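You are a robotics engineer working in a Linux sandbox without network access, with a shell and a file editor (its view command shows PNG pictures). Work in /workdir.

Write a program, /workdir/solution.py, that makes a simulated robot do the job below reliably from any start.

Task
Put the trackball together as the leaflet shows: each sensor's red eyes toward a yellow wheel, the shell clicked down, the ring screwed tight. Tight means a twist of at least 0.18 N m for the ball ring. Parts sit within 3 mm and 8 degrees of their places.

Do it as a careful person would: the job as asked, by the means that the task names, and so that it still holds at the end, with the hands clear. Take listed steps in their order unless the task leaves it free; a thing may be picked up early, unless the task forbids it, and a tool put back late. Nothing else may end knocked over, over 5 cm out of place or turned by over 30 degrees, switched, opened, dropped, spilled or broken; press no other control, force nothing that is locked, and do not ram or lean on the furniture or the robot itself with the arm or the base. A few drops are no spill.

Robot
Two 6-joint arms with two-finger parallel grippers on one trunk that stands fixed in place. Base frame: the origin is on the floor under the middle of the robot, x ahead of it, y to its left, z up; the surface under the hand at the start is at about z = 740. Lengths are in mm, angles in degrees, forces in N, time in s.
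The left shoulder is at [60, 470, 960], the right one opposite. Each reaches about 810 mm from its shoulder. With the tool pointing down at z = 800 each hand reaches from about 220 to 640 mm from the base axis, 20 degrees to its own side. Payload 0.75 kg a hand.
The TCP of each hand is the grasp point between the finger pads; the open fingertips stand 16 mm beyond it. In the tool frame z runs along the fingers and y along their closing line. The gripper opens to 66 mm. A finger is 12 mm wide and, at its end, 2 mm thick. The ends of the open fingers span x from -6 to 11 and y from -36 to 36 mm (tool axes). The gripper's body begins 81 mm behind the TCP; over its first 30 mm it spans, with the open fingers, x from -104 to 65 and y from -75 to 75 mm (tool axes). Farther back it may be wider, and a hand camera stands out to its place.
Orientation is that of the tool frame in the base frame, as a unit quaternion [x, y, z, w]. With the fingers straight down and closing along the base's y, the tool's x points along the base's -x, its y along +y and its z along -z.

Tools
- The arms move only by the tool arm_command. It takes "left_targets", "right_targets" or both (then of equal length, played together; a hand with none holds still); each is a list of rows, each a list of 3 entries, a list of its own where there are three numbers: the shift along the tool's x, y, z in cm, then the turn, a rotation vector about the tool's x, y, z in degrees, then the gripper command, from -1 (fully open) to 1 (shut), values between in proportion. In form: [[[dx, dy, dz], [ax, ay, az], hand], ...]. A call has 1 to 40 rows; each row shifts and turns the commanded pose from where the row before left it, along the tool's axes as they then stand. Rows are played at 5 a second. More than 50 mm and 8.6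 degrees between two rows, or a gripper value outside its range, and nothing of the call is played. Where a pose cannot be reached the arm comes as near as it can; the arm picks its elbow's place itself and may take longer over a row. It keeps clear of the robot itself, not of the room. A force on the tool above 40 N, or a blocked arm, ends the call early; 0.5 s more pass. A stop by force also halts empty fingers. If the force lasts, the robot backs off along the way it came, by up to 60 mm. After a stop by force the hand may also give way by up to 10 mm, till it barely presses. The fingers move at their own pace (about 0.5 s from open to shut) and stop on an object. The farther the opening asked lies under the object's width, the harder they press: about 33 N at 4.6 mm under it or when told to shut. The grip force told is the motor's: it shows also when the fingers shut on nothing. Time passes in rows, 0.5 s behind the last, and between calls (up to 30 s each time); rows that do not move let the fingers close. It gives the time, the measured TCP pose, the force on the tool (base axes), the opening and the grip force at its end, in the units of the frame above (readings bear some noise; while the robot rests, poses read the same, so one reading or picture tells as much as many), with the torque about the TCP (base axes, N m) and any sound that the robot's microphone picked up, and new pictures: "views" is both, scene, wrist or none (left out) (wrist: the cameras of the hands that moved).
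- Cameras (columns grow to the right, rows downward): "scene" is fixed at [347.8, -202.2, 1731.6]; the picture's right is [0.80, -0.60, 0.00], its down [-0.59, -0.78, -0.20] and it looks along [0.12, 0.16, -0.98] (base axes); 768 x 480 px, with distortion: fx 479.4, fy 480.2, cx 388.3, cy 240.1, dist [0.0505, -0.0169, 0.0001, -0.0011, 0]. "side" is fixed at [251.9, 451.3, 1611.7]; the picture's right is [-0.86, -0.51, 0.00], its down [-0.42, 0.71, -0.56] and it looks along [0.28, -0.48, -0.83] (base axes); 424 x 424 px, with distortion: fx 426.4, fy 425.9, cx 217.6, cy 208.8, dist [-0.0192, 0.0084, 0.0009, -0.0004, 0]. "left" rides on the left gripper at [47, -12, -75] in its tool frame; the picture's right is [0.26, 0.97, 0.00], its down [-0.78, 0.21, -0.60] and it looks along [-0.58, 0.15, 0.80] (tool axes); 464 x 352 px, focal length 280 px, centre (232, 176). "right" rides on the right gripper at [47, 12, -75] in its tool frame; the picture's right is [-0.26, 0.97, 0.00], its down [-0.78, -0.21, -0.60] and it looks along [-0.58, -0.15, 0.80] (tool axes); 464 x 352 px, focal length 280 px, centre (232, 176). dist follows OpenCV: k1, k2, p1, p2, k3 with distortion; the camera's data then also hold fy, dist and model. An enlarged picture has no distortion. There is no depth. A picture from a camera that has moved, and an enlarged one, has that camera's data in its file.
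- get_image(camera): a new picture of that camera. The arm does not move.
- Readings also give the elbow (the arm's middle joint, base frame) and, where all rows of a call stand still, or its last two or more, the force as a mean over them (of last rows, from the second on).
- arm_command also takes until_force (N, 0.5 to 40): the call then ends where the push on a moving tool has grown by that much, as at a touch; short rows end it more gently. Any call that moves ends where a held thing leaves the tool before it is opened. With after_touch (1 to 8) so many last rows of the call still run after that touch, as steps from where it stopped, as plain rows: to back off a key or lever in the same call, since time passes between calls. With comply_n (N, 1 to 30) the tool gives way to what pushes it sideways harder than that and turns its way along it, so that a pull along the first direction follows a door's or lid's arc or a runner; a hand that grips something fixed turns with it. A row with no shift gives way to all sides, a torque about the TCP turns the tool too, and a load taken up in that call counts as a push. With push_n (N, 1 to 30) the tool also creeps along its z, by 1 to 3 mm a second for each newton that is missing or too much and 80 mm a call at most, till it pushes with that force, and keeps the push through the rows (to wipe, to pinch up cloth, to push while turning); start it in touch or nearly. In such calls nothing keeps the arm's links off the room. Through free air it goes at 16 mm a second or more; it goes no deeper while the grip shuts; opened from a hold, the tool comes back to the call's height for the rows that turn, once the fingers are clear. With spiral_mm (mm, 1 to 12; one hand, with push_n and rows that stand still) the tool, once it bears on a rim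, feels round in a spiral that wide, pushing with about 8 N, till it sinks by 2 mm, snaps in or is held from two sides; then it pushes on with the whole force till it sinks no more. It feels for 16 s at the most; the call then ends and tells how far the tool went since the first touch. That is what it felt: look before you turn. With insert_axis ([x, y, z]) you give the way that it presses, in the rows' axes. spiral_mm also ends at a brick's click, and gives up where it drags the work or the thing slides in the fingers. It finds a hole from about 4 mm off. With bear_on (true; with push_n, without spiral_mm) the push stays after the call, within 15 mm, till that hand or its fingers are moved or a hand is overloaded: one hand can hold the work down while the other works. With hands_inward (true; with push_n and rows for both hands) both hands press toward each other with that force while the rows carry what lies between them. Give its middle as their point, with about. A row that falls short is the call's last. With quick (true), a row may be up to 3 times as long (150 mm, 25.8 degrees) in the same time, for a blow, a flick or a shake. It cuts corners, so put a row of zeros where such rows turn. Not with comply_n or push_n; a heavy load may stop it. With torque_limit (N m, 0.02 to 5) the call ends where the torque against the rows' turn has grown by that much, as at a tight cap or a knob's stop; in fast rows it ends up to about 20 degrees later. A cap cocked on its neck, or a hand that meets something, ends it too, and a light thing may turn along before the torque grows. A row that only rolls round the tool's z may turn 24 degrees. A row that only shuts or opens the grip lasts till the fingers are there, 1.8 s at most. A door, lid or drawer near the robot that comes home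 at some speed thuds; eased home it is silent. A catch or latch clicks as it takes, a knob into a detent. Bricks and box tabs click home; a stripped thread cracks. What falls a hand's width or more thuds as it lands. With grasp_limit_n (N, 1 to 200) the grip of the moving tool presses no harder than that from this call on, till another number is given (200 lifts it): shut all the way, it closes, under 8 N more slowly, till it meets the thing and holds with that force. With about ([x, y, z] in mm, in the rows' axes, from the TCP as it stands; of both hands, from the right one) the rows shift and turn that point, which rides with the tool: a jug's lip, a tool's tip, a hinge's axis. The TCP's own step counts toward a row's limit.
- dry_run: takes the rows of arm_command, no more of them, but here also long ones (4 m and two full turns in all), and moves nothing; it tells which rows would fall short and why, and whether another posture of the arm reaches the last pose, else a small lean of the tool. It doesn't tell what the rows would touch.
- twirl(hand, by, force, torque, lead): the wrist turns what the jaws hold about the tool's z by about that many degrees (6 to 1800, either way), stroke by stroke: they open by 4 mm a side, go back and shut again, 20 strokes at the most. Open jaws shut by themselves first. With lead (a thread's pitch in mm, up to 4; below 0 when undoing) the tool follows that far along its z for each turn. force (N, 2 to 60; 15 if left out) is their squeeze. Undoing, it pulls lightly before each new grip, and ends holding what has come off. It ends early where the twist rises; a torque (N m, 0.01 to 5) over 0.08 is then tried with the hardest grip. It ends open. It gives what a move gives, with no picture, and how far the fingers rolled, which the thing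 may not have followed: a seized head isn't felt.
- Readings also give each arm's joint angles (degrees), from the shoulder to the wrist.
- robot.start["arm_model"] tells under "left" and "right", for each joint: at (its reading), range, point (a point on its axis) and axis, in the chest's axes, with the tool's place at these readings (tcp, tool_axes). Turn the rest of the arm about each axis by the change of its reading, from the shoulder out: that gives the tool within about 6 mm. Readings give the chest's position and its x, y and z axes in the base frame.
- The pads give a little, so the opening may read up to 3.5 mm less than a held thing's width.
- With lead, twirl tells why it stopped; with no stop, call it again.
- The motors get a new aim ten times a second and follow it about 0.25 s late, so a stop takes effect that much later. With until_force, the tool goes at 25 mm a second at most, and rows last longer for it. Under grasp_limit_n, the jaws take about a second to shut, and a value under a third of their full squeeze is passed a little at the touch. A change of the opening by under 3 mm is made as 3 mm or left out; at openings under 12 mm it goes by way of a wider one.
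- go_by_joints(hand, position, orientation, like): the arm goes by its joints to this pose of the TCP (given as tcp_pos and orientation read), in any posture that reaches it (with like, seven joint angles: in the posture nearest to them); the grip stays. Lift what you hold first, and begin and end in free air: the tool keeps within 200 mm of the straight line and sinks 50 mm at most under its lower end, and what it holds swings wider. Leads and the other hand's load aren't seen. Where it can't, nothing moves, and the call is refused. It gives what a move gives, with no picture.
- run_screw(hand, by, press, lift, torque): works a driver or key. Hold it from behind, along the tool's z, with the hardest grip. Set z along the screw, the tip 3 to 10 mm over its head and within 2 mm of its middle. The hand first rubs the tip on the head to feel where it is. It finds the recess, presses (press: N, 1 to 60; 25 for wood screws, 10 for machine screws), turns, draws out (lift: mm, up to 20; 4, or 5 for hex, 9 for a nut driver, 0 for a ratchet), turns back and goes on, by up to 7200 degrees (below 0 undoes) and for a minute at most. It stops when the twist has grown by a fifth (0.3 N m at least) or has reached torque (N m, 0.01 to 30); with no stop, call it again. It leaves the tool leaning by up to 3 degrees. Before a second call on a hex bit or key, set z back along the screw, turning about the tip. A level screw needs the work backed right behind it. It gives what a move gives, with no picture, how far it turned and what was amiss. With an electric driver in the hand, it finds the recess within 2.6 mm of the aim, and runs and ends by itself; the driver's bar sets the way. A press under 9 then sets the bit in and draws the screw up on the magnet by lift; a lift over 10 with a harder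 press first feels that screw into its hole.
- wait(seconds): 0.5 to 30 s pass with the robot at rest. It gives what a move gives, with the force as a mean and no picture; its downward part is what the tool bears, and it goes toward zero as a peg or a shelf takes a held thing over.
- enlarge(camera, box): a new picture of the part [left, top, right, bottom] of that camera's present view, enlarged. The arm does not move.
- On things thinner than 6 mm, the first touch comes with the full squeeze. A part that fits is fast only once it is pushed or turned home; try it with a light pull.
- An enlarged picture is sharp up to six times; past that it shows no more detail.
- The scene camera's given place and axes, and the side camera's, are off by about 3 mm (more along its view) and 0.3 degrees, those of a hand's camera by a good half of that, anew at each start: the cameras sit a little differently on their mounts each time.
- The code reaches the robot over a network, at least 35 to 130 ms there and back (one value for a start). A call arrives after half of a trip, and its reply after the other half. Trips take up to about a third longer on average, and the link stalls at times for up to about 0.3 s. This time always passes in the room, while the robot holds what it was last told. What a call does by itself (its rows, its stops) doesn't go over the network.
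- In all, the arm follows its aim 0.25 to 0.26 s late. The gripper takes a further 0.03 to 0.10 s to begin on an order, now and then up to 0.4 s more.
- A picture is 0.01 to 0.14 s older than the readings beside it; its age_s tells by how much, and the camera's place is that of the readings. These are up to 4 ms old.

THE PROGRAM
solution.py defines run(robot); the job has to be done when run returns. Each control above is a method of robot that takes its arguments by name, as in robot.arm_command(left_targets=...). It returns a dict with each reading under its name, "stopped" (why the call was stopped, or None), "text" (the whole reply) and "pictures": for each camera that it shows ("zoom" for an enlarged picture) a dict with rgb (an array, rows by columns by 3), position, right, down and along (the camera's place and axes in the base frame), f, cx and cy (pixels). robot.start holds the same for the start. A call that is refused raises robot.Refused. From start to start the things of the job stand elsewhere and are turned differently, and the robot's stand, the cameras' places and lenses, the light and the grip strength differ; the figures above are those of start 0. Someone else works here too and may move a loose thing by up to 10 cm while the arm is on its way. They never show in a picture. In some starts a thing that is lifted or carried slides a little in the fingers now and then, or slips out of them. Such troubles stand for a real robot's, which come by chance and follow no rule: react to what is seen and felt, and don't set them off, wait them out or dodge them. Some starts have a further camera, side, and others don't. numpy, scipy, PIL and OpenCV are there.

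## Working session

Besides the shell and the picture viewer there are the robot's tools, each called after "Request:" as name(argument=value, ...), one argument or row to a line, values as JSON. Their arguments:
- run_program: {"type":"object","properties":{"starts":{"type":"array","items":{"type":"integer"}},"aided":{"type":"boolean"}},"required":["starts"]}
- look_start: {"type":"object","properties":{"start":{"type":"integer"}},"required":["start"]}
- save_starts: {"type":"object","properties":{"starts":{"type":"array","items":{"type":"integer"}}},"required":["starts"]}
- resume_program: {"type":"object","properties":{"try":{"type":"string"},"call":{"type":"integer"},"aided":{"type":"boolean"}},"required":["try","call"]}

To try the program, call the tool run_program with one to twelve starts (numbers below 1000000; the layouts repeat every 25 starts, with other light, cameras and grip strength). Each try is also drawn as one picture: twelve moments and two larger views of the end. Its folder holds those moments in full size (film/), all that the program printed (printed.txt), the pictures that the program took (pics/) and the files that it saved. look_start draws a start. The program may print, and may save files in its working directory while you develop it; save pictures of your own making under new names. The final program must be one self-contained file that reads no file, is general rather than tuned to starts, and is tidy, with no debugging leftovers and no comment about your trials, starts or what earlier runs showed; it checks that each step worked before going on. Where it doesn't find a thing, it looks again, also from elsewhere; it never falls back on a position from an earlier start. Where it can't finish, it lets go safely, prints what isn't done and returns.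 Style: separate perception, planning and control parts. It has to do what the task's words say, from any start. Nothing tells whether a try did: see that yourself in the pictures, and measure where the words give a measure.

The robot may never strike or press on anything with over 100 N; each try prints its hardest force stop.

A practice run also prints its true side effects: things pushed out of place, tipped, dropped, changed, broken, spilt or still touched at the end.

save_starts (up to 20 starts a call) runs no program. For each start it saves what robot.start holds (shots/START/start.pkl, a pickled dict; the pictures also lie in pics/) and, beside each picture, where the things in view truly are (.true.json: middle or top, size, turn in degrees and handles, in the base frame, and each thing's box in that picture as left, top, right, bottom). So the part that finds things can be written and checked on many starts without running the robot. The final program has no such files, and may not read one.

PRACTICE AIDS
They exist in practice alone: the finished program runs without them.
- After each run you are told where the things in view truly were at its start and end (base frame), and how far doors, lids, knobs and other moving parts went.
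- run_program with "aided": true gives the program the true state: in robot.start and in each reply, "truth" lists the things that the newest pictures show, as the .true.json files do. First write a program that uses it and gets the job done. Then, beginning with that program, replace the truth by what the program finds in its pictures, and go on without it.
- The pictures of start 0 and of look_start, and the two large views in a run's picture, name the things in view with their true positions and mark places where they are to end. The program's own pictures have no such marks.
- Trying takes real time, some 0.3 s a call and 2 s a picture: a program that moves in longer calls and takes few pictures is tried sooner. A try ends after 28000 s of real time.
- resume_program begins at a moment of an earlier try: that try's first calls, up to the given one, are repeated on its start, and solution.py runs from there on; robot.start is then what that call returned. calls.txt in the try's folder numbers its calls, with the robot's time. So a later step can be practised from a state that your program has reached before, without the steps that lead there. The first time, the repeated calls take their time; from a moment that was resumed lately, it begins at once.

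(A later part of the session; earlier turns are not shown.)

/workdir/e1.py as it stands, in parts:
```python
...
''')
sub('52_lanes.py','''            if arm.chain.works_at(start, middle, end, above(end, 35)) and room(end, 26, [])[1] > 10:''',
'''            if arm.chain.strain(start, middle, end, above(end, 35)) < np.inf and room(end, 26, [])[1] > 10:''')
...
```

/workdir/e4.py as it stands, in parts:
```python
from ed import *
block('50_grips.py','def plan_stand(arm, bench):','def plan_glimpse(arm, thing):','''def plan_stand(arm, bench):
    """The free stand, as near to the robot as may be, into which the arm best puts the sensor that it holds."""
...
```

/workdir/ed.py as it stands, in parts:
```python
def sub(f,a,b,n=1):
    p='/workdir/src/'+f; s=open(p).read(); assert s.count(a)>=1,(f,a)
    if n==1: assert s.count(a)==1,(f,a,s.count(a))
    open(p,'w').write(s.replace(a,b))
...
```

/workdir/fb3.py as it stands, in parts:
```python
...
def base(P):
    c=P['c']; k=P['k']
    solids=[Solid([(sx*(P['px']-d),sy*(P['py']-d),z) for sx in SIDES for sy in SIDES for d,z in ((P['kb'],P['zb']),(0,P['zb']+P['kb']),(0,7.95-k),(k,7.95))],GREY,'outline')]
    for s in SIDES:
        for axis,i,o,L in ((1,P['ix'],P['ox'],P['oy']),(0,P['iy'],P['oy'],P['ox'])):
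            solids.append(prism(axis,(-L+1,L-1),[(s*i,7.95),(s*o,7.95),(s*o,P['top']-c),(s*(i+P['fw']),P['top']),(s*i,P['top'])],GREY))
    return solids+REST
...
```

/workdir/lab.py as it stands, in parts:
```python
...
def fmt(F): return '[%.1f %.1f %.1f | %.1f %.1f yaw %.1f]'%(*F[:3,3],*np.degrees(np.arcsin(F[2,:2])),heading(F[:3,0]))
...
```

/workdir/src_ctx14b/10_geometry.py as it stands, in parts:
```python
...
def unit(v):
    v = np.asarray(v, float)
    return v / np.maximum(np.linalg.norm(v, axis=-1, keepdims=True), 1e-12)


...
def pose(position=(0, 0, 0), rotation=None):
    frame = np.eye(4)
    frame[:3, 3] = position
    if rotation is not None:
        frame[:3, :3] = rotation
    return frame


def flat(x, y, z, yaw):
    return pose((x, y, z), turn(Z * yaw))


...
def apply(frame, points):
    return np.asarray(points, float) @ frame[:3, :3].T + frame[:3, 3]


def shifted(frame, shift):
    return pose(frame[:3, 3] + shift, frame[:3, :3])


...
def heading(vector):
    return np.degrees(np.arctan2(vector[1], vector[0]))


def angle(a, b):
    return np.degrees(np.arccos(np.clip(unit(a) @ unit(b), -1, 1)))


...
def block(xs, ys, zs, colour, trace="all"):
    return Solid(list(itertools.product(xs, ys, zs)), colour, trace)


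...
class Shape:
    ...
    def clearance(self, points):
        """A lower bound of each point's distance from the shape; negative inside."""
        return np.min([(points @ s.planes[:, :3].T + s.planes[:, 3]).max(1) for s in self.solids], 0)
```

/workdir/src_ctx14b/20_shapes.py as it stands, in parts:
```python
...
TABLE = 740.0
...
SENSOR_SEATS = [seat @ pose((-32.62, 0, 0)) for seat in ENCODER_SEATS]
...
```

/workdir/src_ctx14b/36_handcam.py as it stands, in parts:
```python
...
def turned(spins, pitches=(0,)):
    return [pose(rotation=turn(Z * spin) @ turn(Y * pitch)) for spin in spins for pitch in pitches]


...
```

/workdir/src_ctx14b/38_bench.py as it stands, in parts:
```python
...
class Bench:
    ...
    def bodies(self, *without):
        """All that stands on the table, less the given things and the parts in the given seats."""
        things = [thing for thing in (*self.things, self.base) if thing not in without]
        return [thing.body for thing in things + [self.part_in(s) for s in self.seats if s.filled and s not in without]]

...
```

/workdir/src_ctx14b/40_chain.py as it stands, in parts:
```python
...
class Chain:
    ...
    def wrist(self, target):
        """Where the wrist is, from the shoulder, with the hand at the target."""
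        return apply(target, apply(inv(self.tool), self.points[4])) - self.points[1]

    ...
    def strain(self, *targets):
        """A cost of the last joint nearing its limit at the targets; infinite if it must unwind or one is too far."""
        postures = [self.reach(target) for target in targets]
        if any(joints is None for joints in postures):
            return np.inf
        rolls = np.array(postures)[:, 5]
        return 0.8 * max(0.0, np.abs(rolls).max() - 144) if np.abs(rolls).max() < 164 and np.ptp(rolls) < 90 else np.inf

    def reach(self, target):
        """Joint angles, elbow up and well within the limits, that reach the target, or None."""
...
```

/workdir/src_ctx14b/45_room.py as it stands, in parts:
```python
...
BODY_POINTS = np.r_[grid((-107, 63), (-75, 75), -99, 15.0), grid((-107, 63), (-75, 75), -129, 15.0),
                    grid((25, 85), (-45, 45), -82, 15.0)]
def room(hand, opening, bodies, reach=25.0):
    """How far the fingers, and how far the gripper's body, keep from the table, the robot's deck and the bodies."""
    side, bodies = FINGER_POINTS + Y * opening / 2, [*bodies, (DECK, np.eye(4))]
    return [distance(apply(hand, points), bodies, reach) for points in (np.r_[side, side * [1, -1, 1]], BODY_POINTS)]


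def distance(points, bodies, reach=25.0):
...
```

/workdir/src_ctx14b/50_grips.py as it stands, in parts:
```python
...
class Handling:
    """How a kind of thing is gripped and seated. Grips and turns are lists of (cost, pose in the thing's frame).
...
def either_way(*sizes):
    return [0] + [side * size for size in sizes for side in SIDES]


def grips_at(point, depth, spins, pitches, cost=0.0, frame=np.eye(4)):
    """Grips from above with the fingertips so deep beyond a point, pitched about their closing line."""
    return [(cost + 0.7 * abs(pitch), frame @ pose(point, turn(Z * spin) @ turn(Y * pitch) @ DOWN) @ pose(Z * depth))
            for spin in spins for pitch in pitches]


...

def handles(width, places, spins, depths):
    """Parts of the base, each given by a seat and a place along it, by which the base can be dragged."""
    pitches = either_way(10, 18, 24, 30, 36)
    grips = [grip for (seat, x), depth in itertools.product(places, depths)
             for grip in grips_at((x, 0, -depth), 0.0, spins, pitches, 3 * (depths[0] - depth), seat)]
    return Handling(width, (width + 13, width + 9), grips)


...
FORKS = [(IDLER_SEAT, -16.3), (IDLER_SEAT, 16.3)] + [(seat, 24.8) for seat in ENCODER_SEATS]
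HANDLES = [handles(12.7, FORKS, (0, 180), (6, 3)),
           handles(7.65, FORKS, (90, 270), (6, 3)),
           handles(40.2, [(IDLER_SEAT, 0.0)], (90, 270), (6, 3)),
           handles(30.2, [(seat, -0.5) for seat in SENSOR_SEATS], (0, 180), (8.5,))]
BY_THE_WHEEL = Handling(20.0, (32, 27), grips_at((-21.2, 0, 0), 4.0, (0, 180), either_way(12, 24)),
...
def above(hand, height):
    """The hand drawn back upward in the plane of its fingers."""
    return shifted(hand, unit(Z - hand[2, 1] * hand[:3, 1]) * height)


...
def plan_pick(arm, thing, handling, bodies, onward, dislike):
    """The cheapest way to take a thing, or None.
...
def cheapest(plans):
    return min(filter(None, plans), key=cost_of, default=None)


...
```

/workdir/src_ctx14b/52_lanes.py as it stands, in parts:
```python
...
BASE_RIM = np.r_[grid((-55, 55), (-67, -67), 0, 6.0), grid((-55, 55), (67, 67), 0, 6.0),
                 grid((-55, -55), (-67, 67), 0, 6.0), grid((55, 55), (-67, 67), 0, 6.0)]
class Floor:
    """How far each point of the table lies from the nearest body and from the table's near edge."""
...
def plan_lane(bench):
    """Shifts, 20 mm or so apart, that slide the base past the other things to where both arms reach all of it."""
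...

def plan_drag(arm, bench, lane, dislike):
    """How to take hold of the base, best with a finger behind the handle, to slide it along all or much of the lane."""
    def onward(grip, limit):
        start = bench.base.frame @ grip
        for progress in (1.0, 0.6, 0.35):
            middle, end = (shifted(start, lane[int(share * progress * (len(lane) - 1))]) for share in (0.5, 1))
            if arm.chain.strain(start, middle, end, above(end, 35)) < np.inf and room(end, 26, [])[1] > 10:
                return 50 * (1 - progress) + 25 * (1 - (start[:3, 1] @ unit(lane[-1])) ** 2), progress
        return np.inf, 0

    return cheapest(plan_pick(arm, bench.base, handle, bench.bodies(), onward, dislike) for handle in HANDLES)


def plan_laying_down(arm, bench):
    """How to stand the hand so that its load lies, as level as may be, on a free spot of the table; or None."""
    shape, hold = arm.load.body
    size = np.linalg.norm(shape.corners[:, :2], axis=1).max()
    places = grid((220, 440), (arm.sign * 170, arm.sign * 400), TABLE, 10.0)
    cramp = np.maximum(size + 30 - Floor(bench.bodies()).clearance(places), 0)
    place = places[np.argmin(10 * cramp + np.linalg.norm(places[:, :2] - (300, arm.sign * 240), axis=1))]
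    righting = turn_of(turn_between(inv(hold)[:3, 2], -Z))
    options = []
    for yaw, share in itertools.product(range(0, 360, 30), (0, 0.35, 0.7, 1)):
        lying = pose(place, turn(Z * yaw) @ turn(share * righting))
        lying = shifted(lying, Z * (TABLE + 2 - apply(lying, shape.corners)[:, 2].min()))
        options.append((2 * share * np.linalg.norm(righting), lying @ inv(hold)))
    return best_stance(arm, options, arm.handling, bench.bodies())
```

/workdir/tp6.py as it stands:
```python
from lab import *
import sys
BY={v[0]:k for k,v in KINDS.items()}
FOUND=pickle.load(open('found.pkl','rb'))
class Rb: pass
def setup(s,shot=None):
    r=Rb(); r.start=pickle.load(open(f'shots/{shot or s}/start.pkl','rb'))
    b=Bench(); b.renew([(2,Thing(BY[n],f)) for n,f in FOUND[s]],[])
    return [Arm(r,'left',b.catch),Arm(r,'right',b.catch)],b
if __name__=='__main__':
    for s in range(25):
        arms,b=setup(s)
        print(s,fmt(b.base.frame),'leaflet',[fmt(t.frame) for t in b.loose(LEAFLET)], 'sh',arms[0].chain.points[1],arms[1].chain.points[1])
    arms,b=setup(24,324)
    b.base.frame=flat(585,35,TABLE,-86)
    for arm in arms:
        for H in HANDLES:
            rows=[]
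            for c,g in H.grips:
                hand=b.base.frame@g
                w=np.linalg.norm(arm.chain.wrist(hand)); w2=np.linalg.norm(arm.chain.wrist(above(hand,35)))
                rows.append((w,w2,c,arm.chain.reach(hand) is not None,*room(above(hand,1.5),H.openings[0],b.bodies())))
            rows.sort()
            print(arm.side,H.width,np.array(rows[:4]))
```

```bash
cd /workdir && export OMP_NUM_THREADS=1 OPENBLAS_NUM_THREADS=1 && cat > tp7.py <<'EOF'
from tp6 import *
arms,b=setup(24,324)
b.base.frame=flat(585,35,TABLE,-86)
lane=plan_lane(b); print(lane)
for arm in arms:
    for H in HANDLES:
        for c,g in H.grips:
            hand=b.base.frame@g
            w=np.linalg.norm(arm.chain.wrist(hand))
            if w<600:
                j=arm.chain.reach(hand)
                print(arm.side,H.width,'c %.0f tilt %.0f w %.0f'%(c,angle(hand[:3,2],-Z),w),j,'strain',arm.chain.strain(hand,above(hand,35)),np.array([room(above(hand,h),o,b.bodies()) for h,o in((1.5,H.width),(1.5,H.openings[0]),(1.5,H.openings[1]))]).ravel())
EOF
python tp7.py; grep -h "pick base" runs/0[4-6][0-9]_*/log.txt | awk '{print $4,$(NF-5),$(NF-2),$NF}' | sort | uniq -c | sort -k1nr | head -50
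```

```text
[[ -17.79   -0.44    0.  ]
 [ -35.58   -0.89    0.  ]
 [ -53.38   -1.33    0.  ]
 [ -71.17   -1.77    0.  ]
 [ -88.96   -2.22    0.  ]
 [-106.75   -2.66    0.  ]
 [-124.55   -3.1     0.  ]
 [-142.34   -3.55    0.  ]
 [-160.13   -3.99    0.  ]
 [-177.92   -4.43    0.  ]
 [-195.72   -4.88    0.  ]
 [-213.51   -5.32    0.  ]
 [-231.3    -5.76    0.  ]
 [-249.09   -6.21    0.  ]
 [-266.88   -6.65    0.  ]
 [-284.68   -7.1     0.  ]
 [-302.47   -7.54    0.  ]]
left 7.65 c 13 tilt 18 w 599 None strain inf [-0.03 25.    2.89 25.    4.29 25.  ]
left 7.65 c 17 tilt 24 w 583 None strain inf [-0.02  2.43  1.99  2.43  2.65  2.43]
left 7.65 c 17 tilt 24 w 579 None strain inf [-0.02 25.    1.86 25.    1.8  25.  ]
left 7.65 c 17 tilt 24 w 582 None strain inf [-0.03  8.38  3.08  8.38  4.47  8.38]
left 7.65 c 17 tilt 24 w 578 None strain inf [-0.03 25.    3.07 25.    4.47 25.  ]
left 7.65 c 21 tilt 30 w 563 [36.79 59.06 54.42  3.51 36.7  -6.52] strain 0.0 [-0.02  0.47  2.03  0.47  2.27  0.47]
left 7.65 c 21 tilt 30 w 559 None strain inf [-0.02  4.44  1.45  4.44  1.51  4.44]
left 7.65 c 21 tilt 30 w 562 [40.1  58.69 55.16  0.75 36.21 -1.43] strain 0.0 [-0.03  6.25  2.87  6.25  4.28  6.25]
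left 7.65 c 21 tilt 30 w 558 None strain inf [-0.03  4.54  3.28  4.54  4.47  4.54]
left 7.65 c 22 tilt 18 w 599 None strain inf [-0.03 25.    4.13 25.    4.47 25.  ]
left 7.65 c 25 tilt 36 w 545 [36.64 56.07 63.19  6.05 25.   -9.08] strain 0.0 [-0.03  0.68  1.96  0.68  2.02  0.68]
left 7.65 c 25 tilt 36 w 541 None strain inf [-0.03  0.54  1.23  0.54  1.29  0.54]
left 7.65 c 25 tilt 36 w 543 [40.07 55.76 63.83  1.3  24.48 -1.99] strain 0.0 [-0.03  4.78  3.08  4.78  4.47  4.78]
left 7.65 c 25 tilt 36 w 540 None strain inf [-0.03  2.26  3.47  2.26  4.47  2.26]
left 7.65 c 26 tilt 24 w 583 None strain inf [-0.02  2.53  3.1   2.53  3.1   2.53]
left 7.65 c 26 tilt 24 w 579 None strain inf [-0.02 25.    2.07 25.    2.71 25.  ]
left 7.65 c 26 tilt 24 w 582 None strain inf [-0.03  8.48  4.12  8.48  4.47  8.48]
left 7.65 c 26 tilt 24 w 578 None strain inf [-0.03 25.    4.03 25.    4.47 25.  ]
left 7.65 c 30 tilt 30 w 563 [36.79 58.73 54.46  3.49 36.98 -6.49] strain 0.0 [-0.02  0.47  2.63  0.47  2.57  0.47]
left 7.65 c 30 tilt 30 w 559 None strain inf [-0.02  5.02  1.76  5.02  2.61  5.02]
left 7.65 c 30 tilt 30 w 562 [40.1  58.37 55.2   0.74 36.49 -1.43] strain 0.0 [-0.02  6.29  4.14  6.29  4.47  6.29]
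left 7.65 c 30 tilt 30 w 558 None strain inf [-0.02  4.59  3.94  4.59  4.47  4.59]
left 7.65 c 34 tilt 36 w 544 [36.64 55.72 63.25  5.99 25.29 -9.01] strain 0.0 [-0.02  0.72  2.19  0.72  2.13  0.72]
left 7.65 c 34 tilt 36 w 541 None strain inf [-0.02  0.67  1.52  0.67  2.34  0.67]
left 7.65 c 34 tilt 36 w 543 [40.07 55.41 63.9   1.29 24.76 -1.97] strain 0.0 [-0.02  4.98  4.06  4.98  4.47  4.98]
left 7.65 c 34 tilt 36 w 539 None strain inf [-0.02  0.62  3.86  0.62  4.47  0.62]
left 40.2 c 13 tilt 18 w 599 None strain inf [-0.   25.    2.46 25.    2.39 25.  ]
left 40.2 c 17 tilt 24 w 583 None strain inf [-0.    5.41  1.98  5.41  2.64  5.41]
left 40.2 c 17 tilt 24 w 578 None strain inf [-0.   25.    1.88 25.    1.82 25.  ]
left 40.2 c 21 tilt 30 w 562 [38.44 58.82 54.91  2.14 36.37 -3.99] strain 0.0 [-0.    2.28  2.02  2.28  2.25  2.28]
left 40.2 c 21 tilt 30 w 558 None strain inf [-0.    3.99  1.43  3.99  1.49  3.99]
left 40.2 c 22 tilt 18 w 599 None strain inf [-0.   25.    2.54 25.    2.66 25.  ]
left 40.2 c 25 tilt 36 w 544 [38.35 55.86 63.61  3.71 24.65 -5.57] strain 0.0 [-0.    0.85  1.94  0.85  2.    0.85]
left 40.2 c 25 tilt 36 w 540 None strain inf [-0.    1.75  1.21  1.75  1.27  1.75]
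left 40.2 c 26 tilt 24 w 582 None strain inf [-0.    5.51  3.08  5.51  3.12  5.51]
left 40.2 c 26 tilt 24 w 578 None strain inf [-0.   25.    2.08 25.    2.69 25.  ]
left 40.2 c 30 tilt 30 w 562 [38.44 58.49 54.95  2.13 36.66 -3.98] strain 0.0 [-0.    2.38  2.65  2.38  2.59  2.38]
left 40.2 c 30 tilt 30 w 558 None strain inf [-0.    6.82  1.74  6.82  2.59  6.82]
left 40.2 c 34 tilt 36 w 543 [38.35 55.51 63.68  3.67 24.94 -5.53] strain 0.0 [-0.    0.95  2.21  0.95  2.14  0.95]
left 40.2 c 34 tilt 36 w 540 None strain inf [-0.    2.4   1.5   2.4   2.35  2.4 ]
left 30.2 c 25 tilt 36 w 596 None strain inf [-0.02 18.97  0.46 18.97  1.07 18.97]
left 30.2 c 25 tilt 36 w 594 None strain inf [-0.02 -0.03  0.46 -0.03  0.68 -0.03]
right 12.7 c 25 tilt 36 w 592 None strain inf [-1.01 -0.01 -1.03 -0.01 -0.97 -0.01]
right 12.7 c 25 tilt 36 w 595 None strain inf [-0.94 11.84 -0.89 11.84 -0.91 11.84]
right 12.7 c 34 tilt 36 w 591 None strain inf [-0.41 -0.7  -0.58 -0.7  -0.64 -0.7 ]
right 12.7 c 34 tilt 36 w 595 None strain inf [-0.   11.84  0.36 11.84  0.36 11.84]
right 30.2 c 25 tilt 36 w 599 None strain inf [-0.02 18.97  0.46 18.97  1.07 18.97]
right 30.2 c 25 tilt 36 w 597 None strain inf [-0.02 -0.03  0.46 -0.03  0.68 -0.03]
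     14 left 7.65 1.0 18
     12 left 12.7 1.0 0
     12 left 7.65 1.0 0
     12 right 7.65 1.0 18
      9 right 12.7 1.0 18
      8 right 7.65 0.6 30
      7 right 12.7 1.0 0
      7 right 12.7 1.0 24
      6 left 7.65 1.0 10
      5 left 12.7 1.0 10
      5 left 7.65 0.6 24
      5 right 12.7 1.0 10
      4 right 7.65 1.0 10
      3 left 30.2 0.6 18
      3 left 40.2 1.0 10
      3 left 7.65 0.35 36
      3 left 7.65 1.0 24
      3 right 12.7 1.0 30
      2 left 12.7 1.0 24
      2 left 12.7 1.0 36
      2 left 30.2 1.0 0
      2 left 40.2 1.0 0
      2 left 40.2 1.0 18
      2 right 12.7 0.6 36
      1 left 12.7 0.6 30
      1 left 12.7 0.6 36
      1 left 12.7 1.0 30
      1 left 7.65 0.6 30
      1 right 12.7 0.6 30
      1 right 30.2 1.0 18
      1 right 7.65 0.6 24
```

```bash
cd /workdir && export OMP_NUM_THREADS=1 OPENBLAS_NUM_THREADS=1 && nproc && cat > tp8.py <<'EOF'
from tp6 import *
from multiprocessing import Pool
def cases(s):
    arms,b=setup(s); rng=np.random.default_rng(s); f0=b.base.frame; out=[]
    floor=Floor([t.body for t in b.things])
    for k in range(4000):
        d=rng.uniform(30,100); a=rng.uniform(-np.pi,np.pi)
        f=flat(f0[0,3]+d*np.cos(a),f0[1,3]+d*np.sin(a),TABLE,heading(f0[:3,0])+rng.uniform(-8,8))
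        if floor.clearance(apply(f,BASE_RIM)).min()>4 and f[0,3]>f0[0,3] and f[0,3]<640: out.append(f)
        if len(out)>=8: break
    return [(s,f) for f in out]
def one(c):
    s,f=c; arms,b=setup(s); b.base.frame=f
    lane=plan_lane(b)
    p=cheapest(plan_drag(a,b,lane,lambda h:0) for a in arms)
    if p is None: return s,f,None
    hand=f@p.offset
    n=int(p.progress*(len(lane)-1))+1
    rooms=np.min([room(shifted(hand,sh),p.opening,b.bodies(b.base)) for sh in lane[:n]],0)
    return s,f,(p.arm.side,p.handling.width,round(p.cost),p.progress,round(angle(hand[:3,2],-Z)),round(rooms[1],1))
if __name__=='__main__':
    C=[c for s in range(25) for c in cases(s)]
    with Pool(4) as P: R=P.map(one,C)
    pickle.dump(R,open('tp8.pkl','wb'))
    for s,f,r in R:
        if r is None or r[4]>=30 or r[5]<10: print(s,fmt(f),r)
    print(len(R),sum(r is None for s,f,r in R))
EOF
time python tp8.py
```

```text
1
3 [595.7 27.8 740.0 | 0.0 0.0 yaw -89.7] ('left', 7.65, 69, 0.6, 30, np.float64(15.6))
3 [583.8 23.6 740.0 | 0.0 0.0 yaw -89.1] ('left', 7.65, 65, 0.6, 30, np.float64(15.5))
4 [587.8 -28.9 740.0 | 0.0 0.0 yaw -91.2] ('right', 30.2, 98, 0.6, 30, np.float64(25.0))
4 [525.0 -8.9 740.0 | 0.0 0.0 yaw -95.6] ('right', 7.65, 64, 1.0, 30, np.float64(9.2))
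4 [556.9 -38.3 740.0 | 0.0 0.0 yaw -98.8] ('right', 12.7, 77, 0.6, 36, np.float64(24.1))
5 [552.2 13.3 740.0 | 0.0 0.0 yaw 4.9] ('left', 7.65, 62, 1.0, 36, np.float64(12.7))
5 [562.6 -6.9 740.0 | 0.0 0.0 yaw 4.6] ('right', 7.65, 74, 0.6, 30, np.float64(2.4))
5 [547.6 31.8 740.0 | 0.0 0.0 yaw 2.8] ('left', 7.65, 41, 1.0, 30, np.float64(19.4))
5 [538.8 8.8 740.0 | 0.0 0.0 yaw 1.9] ('left', 7.65, 56, 1.0, 36, np.float64(6.0))
7 [598.3 -41.9 740.0 | 0.0 0.0 yaw -98.2] ('right', 12.7, 113, 0.6, 30, np.float64(5.5))
7 [584.6 1.1 740.0 | 0.0 0.0 yaw -105.6] None
7 [585.6 -22.6 740.0 | 0.0 0.0 yaw -98.8] ('right', 12.7, 110, 0.6, 30, np.float64(8.1))
7 [591.0 -40.5 740.0 | 0.0 0.0 yaw -102.5] ('right', 12.7, 112, 0.6, 30, np.float64(5.5))
7 [575.4 -48.5 740.0 | 0.0 0.0 yaw -105.8] ('right', 12.7, 80, 0.6, 36, np.float64(8.1))
7 [598.9 3.4 740.0 | 0.0 0.0 yaw -95.4] None
8 [564.3 -43.5 740.0 | 0.0 0.0 yaw 81.1] ('right', 12.7, 42, 1.0, 30, np.float64(6.4))
8 [552.0 -29.1 740.0 | 0.0 0.0 yaw 80.1] ('right', 12.7, 41, 1.0, 30, np.float64(6.4))
8 [580.9 -16.5 740.0 | 0.0 0.0 yaw 94.1] ('right', 12.7, 95, 0.6, 30, np.float64(4.3))
8 [559.5 -21.7 740.0 | 0.0 0.0 yaw 93.1] ('right', 12.7, 41, 1.0, 30, np.float64(6.4))
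8 [578.6 -53.3 740.0 | 0.0 0.0 yaw 91.8] ('right', 12.7, 36, 1.0, 30, np.float64(6.4))
9 [600.2 61.5 740.0 | 0.0 0.0 yaw -102.5] ('left', 30.2, 94, 0.6, 30, np.float64(25.0))
9 [589.1 -5.0 740.0 | 0.0 0.0 yaw -100.2] ('left', 7.65, 99, 0.35, 36, np.float64(0.7))
9 [617.9 49.9 740.0 | 0.0 0.0 yaw -101.0] ('left', 7.65, 96, 0.35, 36, np.float64(0.2))
9 [598.3 -6.7 740.0 | 0.0 0.0 yaw -102.1] None
9 [620.3 54.7 740.0 | 0.0 0.0 yaw -98.7] ('left', 7.65, 89, 0.35, 36, np.float64(0.5))
9 [621.0 20.2 740.0 | 0.0 0.0 yaw -96.5] None
9 [570.1 -4.3 740.0 | 0.0 0.0 yaw -106.7] ('left', 7.65, 79, 0.35, 36, np.float64(19.3))
9 [591.1 8.3 740.0 | 0.0 0.0 yaw -104.2] ('left', 7.65, 79, 0.35, 36, np.float64(19.3))
10 [594.5 -26.3 740.0 | 0.0 0.0 yaw -27.6] ('right', 40.2, 92, 0.6, 36, np.float64(17.0))
10 [580.6 -6.0 740.0 | 0.0 0.0 yaw -28.2] ('right', 7.65, 81, 0.6, 36, np.float64(17.0))
10 [586.7 -13.9 740.0 | 0.0 0.0 yaw -36.1] ('left', 30.2, 126, 0.6, 30, np.float64(11.9))
10 [596.5 -27.2 740.0 | 0.0 0.0 yaw -29.5] ('left', 30.2, 134, 0.6, 30, np.float64(16.7))
10 [579.3 -3.8 740.0 | 0.0 0.0 yaw -27.2] ('right', 7.65, 80, 0.6, 36, np.float64(17.0))
10 [590.7 -11.8 740.0 | 0.0 0.0 yaw -32.2] ('left', 30.2, 127, 0.6, 30, np.float64(17.7))
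10 [595.3 -6.9 740.0 | 0.0 0.0 yaw -31.4] ('left', 30.2, 128, 0.6, 30, np.float64(14.7))
11 [563.7 19.7 740.0 | 0.0 0.0 yaw -99.4] ('left', 7.65, 62, 0.6, 30, np.float64(20.3))
11 [531.2 5.1 740.0 | 0.0 0.0 yaw -111.3] ('left', 40.2, 43, 1.0, 24, np.float64(7.2))
11 [541.2 5.0 740.0 | 0.0 0.0 yaw -105.9] ('left', 40.2, 48, 1.0, 24, np.float64(7.9))
11 [573.3 -7.5 740.0 | 0.0 0.0 yaw -105.4] ('left', 7.65, 78, 0.35, 36, np.float64(9.5))
11 [544.1 11.4 740.0 | 0.0 0.0 yaw -110.5] ('left', 40.2, 49, 1.0, 24, np.float64(6.8))
11 [560.7 -3.6 740.0 | 0.0 0.0 yaw -102.1] ('left', 7.65, 65, 0.6, 30, np.float64(17.2))
12 [578.7 24.1 740.0 | 0.0 0.0 yaw 18.8] ('left', 12.7, 83, 0.6, 36, np.float64(17.8))
12 [567.1 18.8 740.0 | 0.0 0.0 yaw 11.1] ('left', 7.65, 77, 0.6, 36, np.float64(4.7))
12 [579.5 28.9 740.0 | 0.0 0.0 yaw 21.2] ('left', 7.65, 77, 0.6, 30, np.float64(0.5))
12 [587.6 12.4 740.0 | 0.0 0.0 yaw 8.6] ('left', 12.7, 106, 0.6, 30, np.float64(25.0))
12 [596.4 13.7 740.0 | 0.0 0.0 yaw 12.8] ('left', 12.7, 114, 0.6, 30, np.float64(25.0))
12 [578.8 41.6 740.0 | 0.0 0.0 yaw 10.9] ('left', 7.65, 55, 1.0, 30, np.float64(15.3))
12 [569.3 17.3 740.0 | 0.0 0.0 yaw 11.7] ('left', 7.65, 77, 0.6, 36, np.float64(4.7))
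13 [606.1 -39.8 740.0 | 0.0 0.0 yaw -20.6] ('right', 7.65, 82, 0.6, 36, np.float64(20.0))
13 [582.5 -71.0 740.0 | 0.0 0.0 yaw -25.2] ('right', 30.2, 54, 1.0, 24, np.float64(9.6))
13 [583.0 -66.4 740.0 | 0.0 0.0 yaw -25.5] ('right', 30.2, 54, 1.0, 24, np.float64(9.6))
14 [583.5 49.0 740.0 | 0.0 0.0 yaw -95.5] ('left', 30.2, 100, 0.6, 30, np.float64(25.0))
14 [579.2 1.8 740.0 | 0.0 0.0 yaw -101.7] ('left', 7.65, 79, 0.35, 36, np.float64(16.8))
14 [529.1 -24.4 740.0 | 0.0 0.0 yaw -94.9] ('right', 7.65, 57, 1.0, 30, np.float64(4.0))
14 [585.4 18.4 740.0 | 0.0 0.0 yaw -102.1] ('left', 7.65, 74, 0.6, 30, np.float64(9.6))
15 [510.4 12.4 740.0 | 0.0 0.0 yaw 143.0] ('left', 12.7, 42, 1.0, 36, np.float64(12.3))
16 [587.8 -8.3 740.0 | 0.0 0.0 yaw -111.7] None
16 [579.6 34.1 740.0 | 0.0 0.0 yaw -102.8] ('left', 7.65, 80, 0.6, 24, np.float64(4.2))
16 [571.8 53.3 740.0 | 0.0 0.0 yaw -103.4] ('left', 7.65, 48, 1.0, 24, np.float64(0.5))
16 [597.3 2.7 740.0 | 0.0 0.0 yaw -105.0] None
16 [569.5 3.3 740.0 | 0.0 0.0 yaw -104.3] ('left', 7.65, 66, 0.6, 30, np.float64(0.5))
16 [601.0 17.8 740.0 | 0.0 0.0 yaw -102.2] ('left', 7.65, 82, 0.35, 36, np.float64(1.5))
16 [588.2 7.5 740.0 | 0.0 0.0 yaw -97.5] ('left', 7.65, 90, 0.35, 36, np.float64(8.1))
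18 [562.2 8.8 740.0 | 0.0 0.0 yaw -88.2] ('left', 7.65, 68, 0.6, 30, np.float64(25.0))
18 [605.2 51.3 740.0 | 0.0 0.0 yaw -87.4] ('left', 7.65, 74, 0.6, 30, np.float64(9.2))
18 [577.1 47.7 740.0 | 0.0 0.0 yaw -98.0] ('left', 7.65, 66, 0.6, 24, np.float64(0.7))
18 [590.2 15.8 740.0 | 0.0 0.0 yaw -90.2] ('left', 7.65, 81, 0.6, 30, np.float64(21.6))
19 [607.7 -19.8 740.0 | 0.0 0.0 yaw 96.9] None
19 [601.6 -2.3 740.0 | 0.0 0.0 yaw 110.5] ('right', 7.65, 93, 0.6, 36, np.float64(4.4))
19 [607.3 -6.7 740.0 | 0.0 0.0 yaw 103.4] None
19 [606.1 -45.5 740.0 | 0.0 0.0 yaw 97.9] ('right', 7.65, 90, 0.6, 36, np.float64(10.6))
19 [612.3 -9.8 740.0 | 0.0 0.0 yaw 99.6] None
19 [608.6 2.5 740.0 | 0.0 0.0 yaw 108.9] None
22 [525.5 -4.4 740.0 | 0.0 0.0 yaw 114.7] ('right', 12.7, 44, 1.0, 30, np.float64(6.0))
22 [506.3 -0.3 740.0 | 0.0 0.0 yaw 122.8] ('right', 12.7, 38, 1.0, 30, np.float64(8.2))
23 [552.8 6.2 740.0 | 0.0 0.0 yaw -81.5] ('left', 7.65, 69, 0.6, 30, np.float64(25.0))
24 [569.7 -16.5 740.0 | 0.0 0.0 yaw -84.4] ('left', 7.65, 76, 0.6, 36, np.float64(20.8))
24 [560.6 5.7 740.0 | 0.0 0.0 yaw -86.3] ('left', 7.65, 68, 0.6, 30, np.float64(25.0))
24 [603.2 37.4 740.0 | 0.0 0.0 yaw -93.0] ('left', 7.65, 123, 0.35, 36, np.float64(0.9))
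24 [570.6 12.5 740.0 | 0.0 0.0 yaw -89.9] ('left', 7.65, 66, 0.6, 30, np.float64(19.5))
24 [580.5 -12.9 740.0 | 0.0 0.0 yaw -88.9] ('left', 7.65, 88, 0.35, 36, np.float64(20.8))
24 [597.8 24.6 740.0 | 0.0 0.0 yaw -91.3] None
24 [565.4 -16.9 740.0 | 0.0 0.0 yaw -87.9] ('left', 7.65, 87, 0.35, 36, np.float64(20.8))
200 11
real	2m9.818s
user	3m54.377s
sys	0m0.556s
```

```bash
cd /workdir && head -60 runs/065_start325/log.txt | cut -c1-420
```

```text
   3 mount left 0.82 (2.48 -1.55 -5.27 | 0.2 -0.0 0.1)
   8 mount right 0.87 (0.88 0.73 -0.34 | -0.2 -0.1 0.1)
  10 survey scene shell(527 -169 747;-93)4.4 base(455 15 740;162)2.2 leaflet(695 155 740;-83)1.2 roller h(525 224 739;-90)1.8 shell ho(529 -213 740;-93)3.9 ball(564 -288 769;-2)2.5 ring(498 -309 746;-2)2.2 encoder (492 215 756;-23)1.7 encoder (487 128 748;8)1.7 sensor(482 174 762;90)1.7 sensor(556 174 762;90)1.7 idler ro(508 357 746;159)3.9 idler ro(191 -402 740;16)0.4
  28   see#1 base r30 s0.69 l0.86 /6 n316 (23.01 21.02 -2.25 | 0.7 0.8 -1.8)
  28    base [443.0 19.1 740.0 | -0.2 0.0 yaw 162.1] [-2.06  0.16 -0.88 -0.35  1.48  0.06]
  28 pick base left [443.0 19.1 740.0 | -0.2 0.0 yaw 162.1] cost 17 w 30.2 39.2 prog 1.0 tilt 0
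  32   see#2 base r12 s0.29 l0.26 /4 n136 (5.80 9.35 4.34 | 1.1 0.2 -2.9)
  32   see#3 base r30 s0.65 l0.82 /6 n293 (27.23 16.16 -0.24 | -0.1 0.5 -3.2)
  32    base [411.5 12.4 739.9 | -0.2 -0.1 yaw 159.0] [-2.11  0.17 -0.9  -0.17  1.66 -0.02]
  38       try [-0.7   1.16 -1.81] q [ 52.98  50.15  65.53   0.01  63.44 -60.2 ] dq [-0.05  0.03  0.33  0.08 -0.19 -0.14] on [-0.    1.21  0.12 -0.   -1.33  0.  ] sag [ 0.    0.42 -0.45  0.03 -0.11 -0.04] [-0.8 -0.1  2.9]
  40       try [ 0.96  0.19 -0.92] q [ 53.    50.16  65.33  -0.22  63.27 -60.08] dq [-0.04  0.04  0.13 -0.15 -0.35 -0.02] on [-0.    1.21  0.12 -0.   -1.33  0.  ] sag [ 0.    0.41 -0.48  0.05 -0.05 -0.03] [ 0.4 -1.6  1.8]
  42       try [-0.18  1.7  -3.11] q [ 52.95  50.26  65.6   -0.11  63.26 -60.17] dq [-0.08  0.13  0.39 -0.05 -0.36 -0.11] on [-0.    1.21  0.12 -0.   -1.33  0.  ] sag [ 0.    0.39 -0.55  0.06  0.   -0.03] [ 1.8 -2.2  2. ]
  44       try [-0.84  0.39 -1.6 ] q [ 53.09  50.24  65.32  -0.12  63.55 -59.93] dq [ 0.06  0.11  0.12 -0.05 -0.07  0.13] on [-0.    1.21  0.12 -0.   -1.33  0.  ] sag [-0.01  0.37 -0.57  0.06  0.01 -0.06] [ 2.  -3.   1.9]
  46       try [-0.51 -0.03 -1.41] q [ 53.09  50.24  65.28  -0.11  63.48 -59.94] dq [ 0.06  0.11  0.07 -0.04 -0.14  0.12] on [-0.    1.21  0.12 -0.   -1.33  0.  ] sag [-0.02  0.35 -0.58  0.06  0.04 -0.07] [ 1.8 -2.1  2. ]
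  46    settled 5 (-0.21 -0.47 1.41 | 0.0 0.1 -0.0)
  47       sink (0.00 -0.98 -8.48 | 0.0 0.1 -0.0) lag 1.9 [-0.4  1.   2.8]
  49       sink (-0.42 -0.35 -5.36 | -0.1 -0.0 -0.0) lag 2.8 [-0.3  0.   2.9]
  51       sink (-0.08 -0.50 -0.84 | -0.1 -0.0 -0.0) lag 2.2 [-0.3 -0.6  3.6]
  52       sink (0.01 -0.54 -0.64 | -0.1 -0.0 -0.0) lag 3.0 [-0.9  0.4  2.5]
  53       sink (-0.18 -0.47 0.96 | -0.1 -0.0 -0.0) lag 2.4 [-0.7  0.9  2.7]
  53    at (-0.18 -0.47 0.96 | -0.1 -0.0 -0.0)
  54    width 30.1
  56       haul [ 7.25  3.12 -0.19] [0.58 0.25 0.  ] [13.1 -6.5 -3.3] 30.2
  58       haul [ 1.99 -0.7  -0.29] [0.74 0.19 0.  ] [ 11.3 -12.6  -2.8] 30.2
  60       haul [ 3.64  1.32 -0.58] [1.03 0.3  0.  ] [12.8 -8.8 -2.8] 30.2
  61       haul [ 1.93 -0.88 -0.55] [1.18 0.23 0.  ] [12.9 -9.3 -3.6] 30.2
  63       haul [ 1.15  0.29 -0.58] [1.28 0.25 0.  ] [12.7 -7.9 -2.4] 30.4
  65       haul [ 0.51  0.06 -0.44] [1.32 0.26 0.  ] [10.9 -7.8 -4.8] 30.5
  67       haul [ 1.8   0.06 -0.77] [1.46 0.26 0.  ] [11.  -7.8 -3.7] 30.5
  69       haul [ 1.17 -0.24 -0.91] [1.56 0.24 0.  ] [10.  -7.7 -3.5] 30.6
  70 time_s: 70.4
left_tcp_pos: [240.3, 65.0, 767.0]
left_orientation: [0.816, 0.578, -0.02, 0.002]
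left_ft_force: [9.8, -8.7, -5.1]
left_wrist_torque: [0.04, -0.17, 0.14]
left_gripper_width: 30.6
left_grip_force: 32.9
left_joint angles: [65.0, 35.1, 0.0, 97.8, 3.0, 46.4, -46.4]
left_elbow: [153.0, 269.0, 1171.0]
left hand out of reach, approached as far as the arm can: row 3 (row 3: the arm would meet the robot's body; short by 4.0 mm and 1.0 degrees)
right_tcp_pos: [122.7, -229.1, 968.6]
right_orientation: [-0.001, 1.0, 0.001, 0.0]
right_ft_force: [-0.5, 0.4, 0.7]
right_wrist_torque: [0.01, -0.02, 0.03]
right_gripper_width: 50.2
right_grip_force: 0.0
right_joint angles: [75.3, -18.0, 0.0, 126.5, 0.1, 71.4, 75.1]
right_elbow: [51.1, -505.1, 1263.9]
left joints allow a turn about the tool's z of: [0.0, -30.0]
chest position: [0.1, -0.2, 960.1]
chest axes: [[1.0, 0.0, -0.0001], [0.0, 1.0, 0.0], [0.0001, 0.0, 1.0]]
  70 Setback: the left arm fell short.
  74 time_s: 74.0
left_tcp_pos: [234.1, 63.9, 767.1]
left_orientation: [0.819, 0.574, -0.021, 0.0]
left_ft_force: [6.4, -5.0, -4.9]
left_wrist_torque: [-0.05, -0.06, 0.06]
left_gripper_width: 40.1
left_grip_force: 0.0
left_joint angles: [65.7, 35.0, 0.0, 98.0, 3.2, 46.6, -46.5]
```

```bash
cd /workdir && export OMP_NUM_THREADS=1 OPENBLAS_NUM_THREADS=1 && cat ed.py mk.py exp_pop.py | head -70 && python - <<'EOF'
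from ed import *
sub('50_grips.py','''def handles(width, places, spins, depths):
    """Parts of the base, each given by a seat and a place along it, by which the base can be dragged."""
    pitches = either_way(10, 18, 24, 30, 36)
    grips = [grip for (seat, x), depth in itertools.product(places, depths)
             for grip in grips_at((x, 0, -depth), 0.0, spins, pitches, 3 * (depths[0] - depth), seat)]
    return Handling(width, (width + 13, width + 9), grips)
''','''def handles(width, places, spins, depths, cost=0.0):
    """Parts of the base, each given by a frame and a place along it, by which the base can be dragged."""
    pitches = either_way(10, 18, 24, 30, 36)
    grips = [grip for (frame, x), depth in itertools.product(places, depths)
             for grip in grips_at((x, 0, -depth), 0.0, spins, pitches, cost + 3 * (depths[0] - depth), frame)]
    return Handling(width, (width + 13, width + 9), grips)
''')
sub('50_grips.py','''HANDLES = [''','''RIMS = [(spin @ pose((0, y, 13.75)), x) for spin, y in zip(turned(range(0, 360, 90)), (63.1, 50.6) * 2)
        for x in either_way(20, 40)]
HANDLES = [''')
sub('50_grips.py','''for seat in SENSOR_SEATS], (0, 180), (8.5,))]''','''for seat in SENSOR_SEATS], (0, 180), (8.5,)),
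           handles(2.3, RIMS, (0, 180), (3.75,), 25.0)]''')
block('52_lanes.py','def plan_drag','def plan_laying_down','''def stretch_of(lane, progress):
    return lane[:int(progress * (len(lane) - 1)) + 1]


def plan_drag(arm, bench, lane, dislike):
    """How to take hold of the base, best with a finger behind the handle, to slide it along all or some of the lane."""
    others = [thing.body for thing in bench.things]

    def onward(grip, limit):
        start = bench.base.frame @ grip
        for progress in (1.0, 0.6, 0.35, 0.2):
            path = [shifted(start, shift) for shift in stretch_of(lane, progress)]
            middle, end = path[(len(path) - 1) // 2], path[-1]
            if arm.chain.strain(start, middle, end, above(end, 35)) < np.inf and room(end, 26, [])[1] > 10:
                cramp = 6 - min(distance(apply(hand, BODY_POINTS), others, 6) for hand in path)
                return 50 * (1 - progress) + 25 * (1 - (start[:3, 1] @ unit(lane[-1])) ** 2) + 5 * cramp, progress
        return np.inf, 0

    return cheapest(plan_pick(arm, bench.base, handle, bench.bodies(), onward, dislike) for handle in HANDLES)


''')
EOF
cat src/10_geometry.py | sed -n 1,110p; sed -n 50,82p src/52_lanes.py
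```

```text
def sub(f,a,b,n=1):
    p='/workdir/src/'+f; s=open(p).read(); assert s.count(a)>=1,(f,a)
    if n==1: assert s.count(a)==1,(f,a,s.count(a))
    open(p,'w').write(s.replace(a,b))
def block(f,start,end,new):
    p='/workdir/src/'+f; s=open(p).read(); assert s.count(start)==1,(f,start,s.count(start)); i=s.index(start); j=s.index(end,i+1) if end else len(s)
    open(p,'w').write(s[:i]+new+s[j:])
# python mk.py exp.py : library + experiment -> solution.py
import sys,glob
src=''.join(open(f).read()+'\n\n' for f in sorted(glob.glob('/workdir/src/*.py')))
open('/workdir/solution.py','w').write(src+open(sys.argv[1]).read())
class Proxy:
    def __init__(self, robot, start):
        self._r, self.start, self.Refused = robot, start, robot.Refused
    def __getattr__(self, k):
        return getattr(self._r, k)

def run(robot):
    now = robot.start
    job = Job(Proxy(robot, pickle.load(open('/workdir/shots/315/start.pkl', 'rb'))))
    L, R = job.arms
    R.zero_error = np.array([0.27, 0.36, -0.74, -1.57, 2.12, 3.03])
    job.bench.catch.holds = True
    for a in job.arms:
        a.take(now); a.aim = a.aim_for(a.joints)
    R.aim = R.aim_for(R.joints, 0.0, -4 * Z)
    for s in job.bench.seats: s.filled = True
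    job.working = R
    R.asked = 0
    R.let_go(FULL_OPENING)
    R.glide(shifted(R.hand, 22 * Z), 4.0)
    job.regroup()
    try:
        job.run()
    finally:
        job.leave()
        job.report()
# ----------------------------------------------------------------------------- geometry

X, Y, Z = np.eye(3)
DOWN = np.diag([-1.0, 1.0, -1.0])


def unit(v):
    v = np.asarray(v, float)
    return v / np.maximum(np.linalg.norm(v, axis=-1, keepdims=True), 1e-12)


def turn(vector):
    """Rotation matrix of a rotation vector in degrees."""
    return cv2.Rodrigues(np.radians(np.asarray(vector, float)))[0]


def turn_of(rotation):
    """Rotation vector, in degrees, of a rotation matrix."""
    return Rotation.from_matrix(rotation).as_rotvec(degrees=True)


def turn_between(a, b):
    """The shortest rotation that takes direction a to direction b."""
    axis = np.cross(unit(a), unit(b))
    return turn(unit(axis) * np.degrees(np.arctan2(np.linalg.norm(axis), unit(a) @ unit(b))))


def pose(position=(0, 0, 0), rotation=None):
    frame = np.eye(4)
    frame[:3, 3] = position
    if rotation is not None:
        frame[:3, :3] = rotation
    return frame


def flat(x, y, z, yaw):
    return pose((x, y, z), turn(Z * yaw))


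def inv(frame):
    return pose(-frame[:3, :3].T @ frame[:3, 3], frame[:3, :3].T)


def apply(frame, points):
    return np.asarray(points, float) @ frame[:3, :3].T + frame[:3, 3]


def shifted(frame, shift):
    return pose(frame[:3, 3] + shift, frame[:3, :3])


def swivel(point, vector):
    """A turn by a rotation vector about a point."""
    return pose(point, turn(vector)) @ pose(-point)


def blend(a, b, share):
    rotation = a[:3, :3] @ turn(turn_of(a[:3, :3].T @ b[:3, :3]) * share)
    return pose(a[:3, 3] + (b[:3, 3] - a[:3, 3]) * share, rotation)


def gap(a, b):
    """Distance and angle between two poses."""
    return np.linalg.norm(a[:3, 3] - b[:3, 3]), np.linalg.norm(turn_of(a[:3, :3].T @ b[:3, :3]))


def heading(vector):
    return np.degrees(np.arctan2(vector[1], vector[0]))


def angle(a, b):
    return np.degrees(np.arccos(np.clip(unit(a) @ unit(b), -1, 1)))


def wrap(degrees):
    return (degrees + 180) % 360 - 180


def spots(xs, ys):
    return np.array(list(itertools.product(xs, ys)), float)


def grid(xs, ys, z, spacing):
    xs, ys = (np.linspace(a, b, int(abs(b - a) / spacing) + 2) for a, b in (xs, ys))
    return np.insert(spots(xs, ys), 2, z, axis=1)


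class Solid:
    """A convex body of one colour; trace tells which of its edges show reliably: "all", "outline" or None."""

    def __init__(self, corners, colour, trace="all"):
        self.corners = np.asarray(corners, float)
        self.colour = np.asarray(colour, float)
        self.trace = trace
        hull = ConvexHull(self.corners)
        self.planes = hull.equations[np.unique(np.round(hull.equations, 4) + 0.0, axis=0, return_index=True)[1]]
        ends, sides = [], []
        for i, (triangle, others) in enumerate(zip(hull.simplices, hull.neighbors)):
            for k, j in enumerate(others):
                if j > i and hull.equations[i, :3] @ hull.equations[j, :3] < 0.99999:
                    ends.append(self.corners[np.delete(triangle, k)])
                    sides.append(hull.equations[[i, j], :3])
        self.ends, self.sides = np.array(ends), np.array(sides)

    def moved(self, frame):
        return Solid(apply(frame, self.corners), self.colour, self.trace)


def block(xs, ys, zs, colour, trace="all"):
    return Solid(list(itertools.product(xs, ys, zs)), colour, trace)


def stretch_of(lane, progress):
    return lane[:int(progress * (len(lane) - 1)) + 1]


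def plan_drag(arm, bench, lane, dislike):
    """How to take hold of the base, best with a finger behind the handle, to slide it along all or some of the lane."""
    others = [thing.body for thing in bench.things]

    def onward(grip, limit):
        start = bench.base.frame @ grip
        for progress in (1.0, 0.6, 0.35, 0.2):
            path = [shifted(start, shift) for shift in stretch_of(lane, progress)]
            middle, end = path[(len(path) - 1) // 2], path[-1]
            if arm.chain.strain(start, middle, end, above(end, 35)) < np.inf and room(end, 26, [])[1] > 10:
                cramp = 6 - min(distance(apply(hand, BODY_POINTS), others, 6) for hand in path)
                return 50 * (1 - progress) + 25 * (1 - (start[:3, 1] @ unit(lane[-1])) ** 2) + 5 * cramp, progress
        return np.inf, 0

    return cheapest(plan_pick(arm, bench.base, handle, bench.bodies(), onward, dislike) for handle in HANDLES)


def plan_laying_down(arm, bench):
    """How to stand the hand so that its load lies, as level as may be, on a free spot of the table; or None."""
    shape, hold = arm.load.body
    size = np.linalg.norm(shape.corners[:, :2], axis=1).max()
    places = grid((220, 440), (arm.sign * 170, arm.sign * 400), TABLE, 10.0)
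    cramp = np.maximum(size + 30 - Floor(bench.bodies()).clearance(places), 0)
    place = places[np.argmin(10 * cramp + np.linalg.norm(places[:, :2] - (300, arm.sign * 240), axis=1))]
    righting = turn_of(turn_between(inv(hold)[:3, 2], -Z))
    options = []
    for yaw, share in itertools.product(range(0, 360, 30), (0, 0.35, 0.7, 1)):
```

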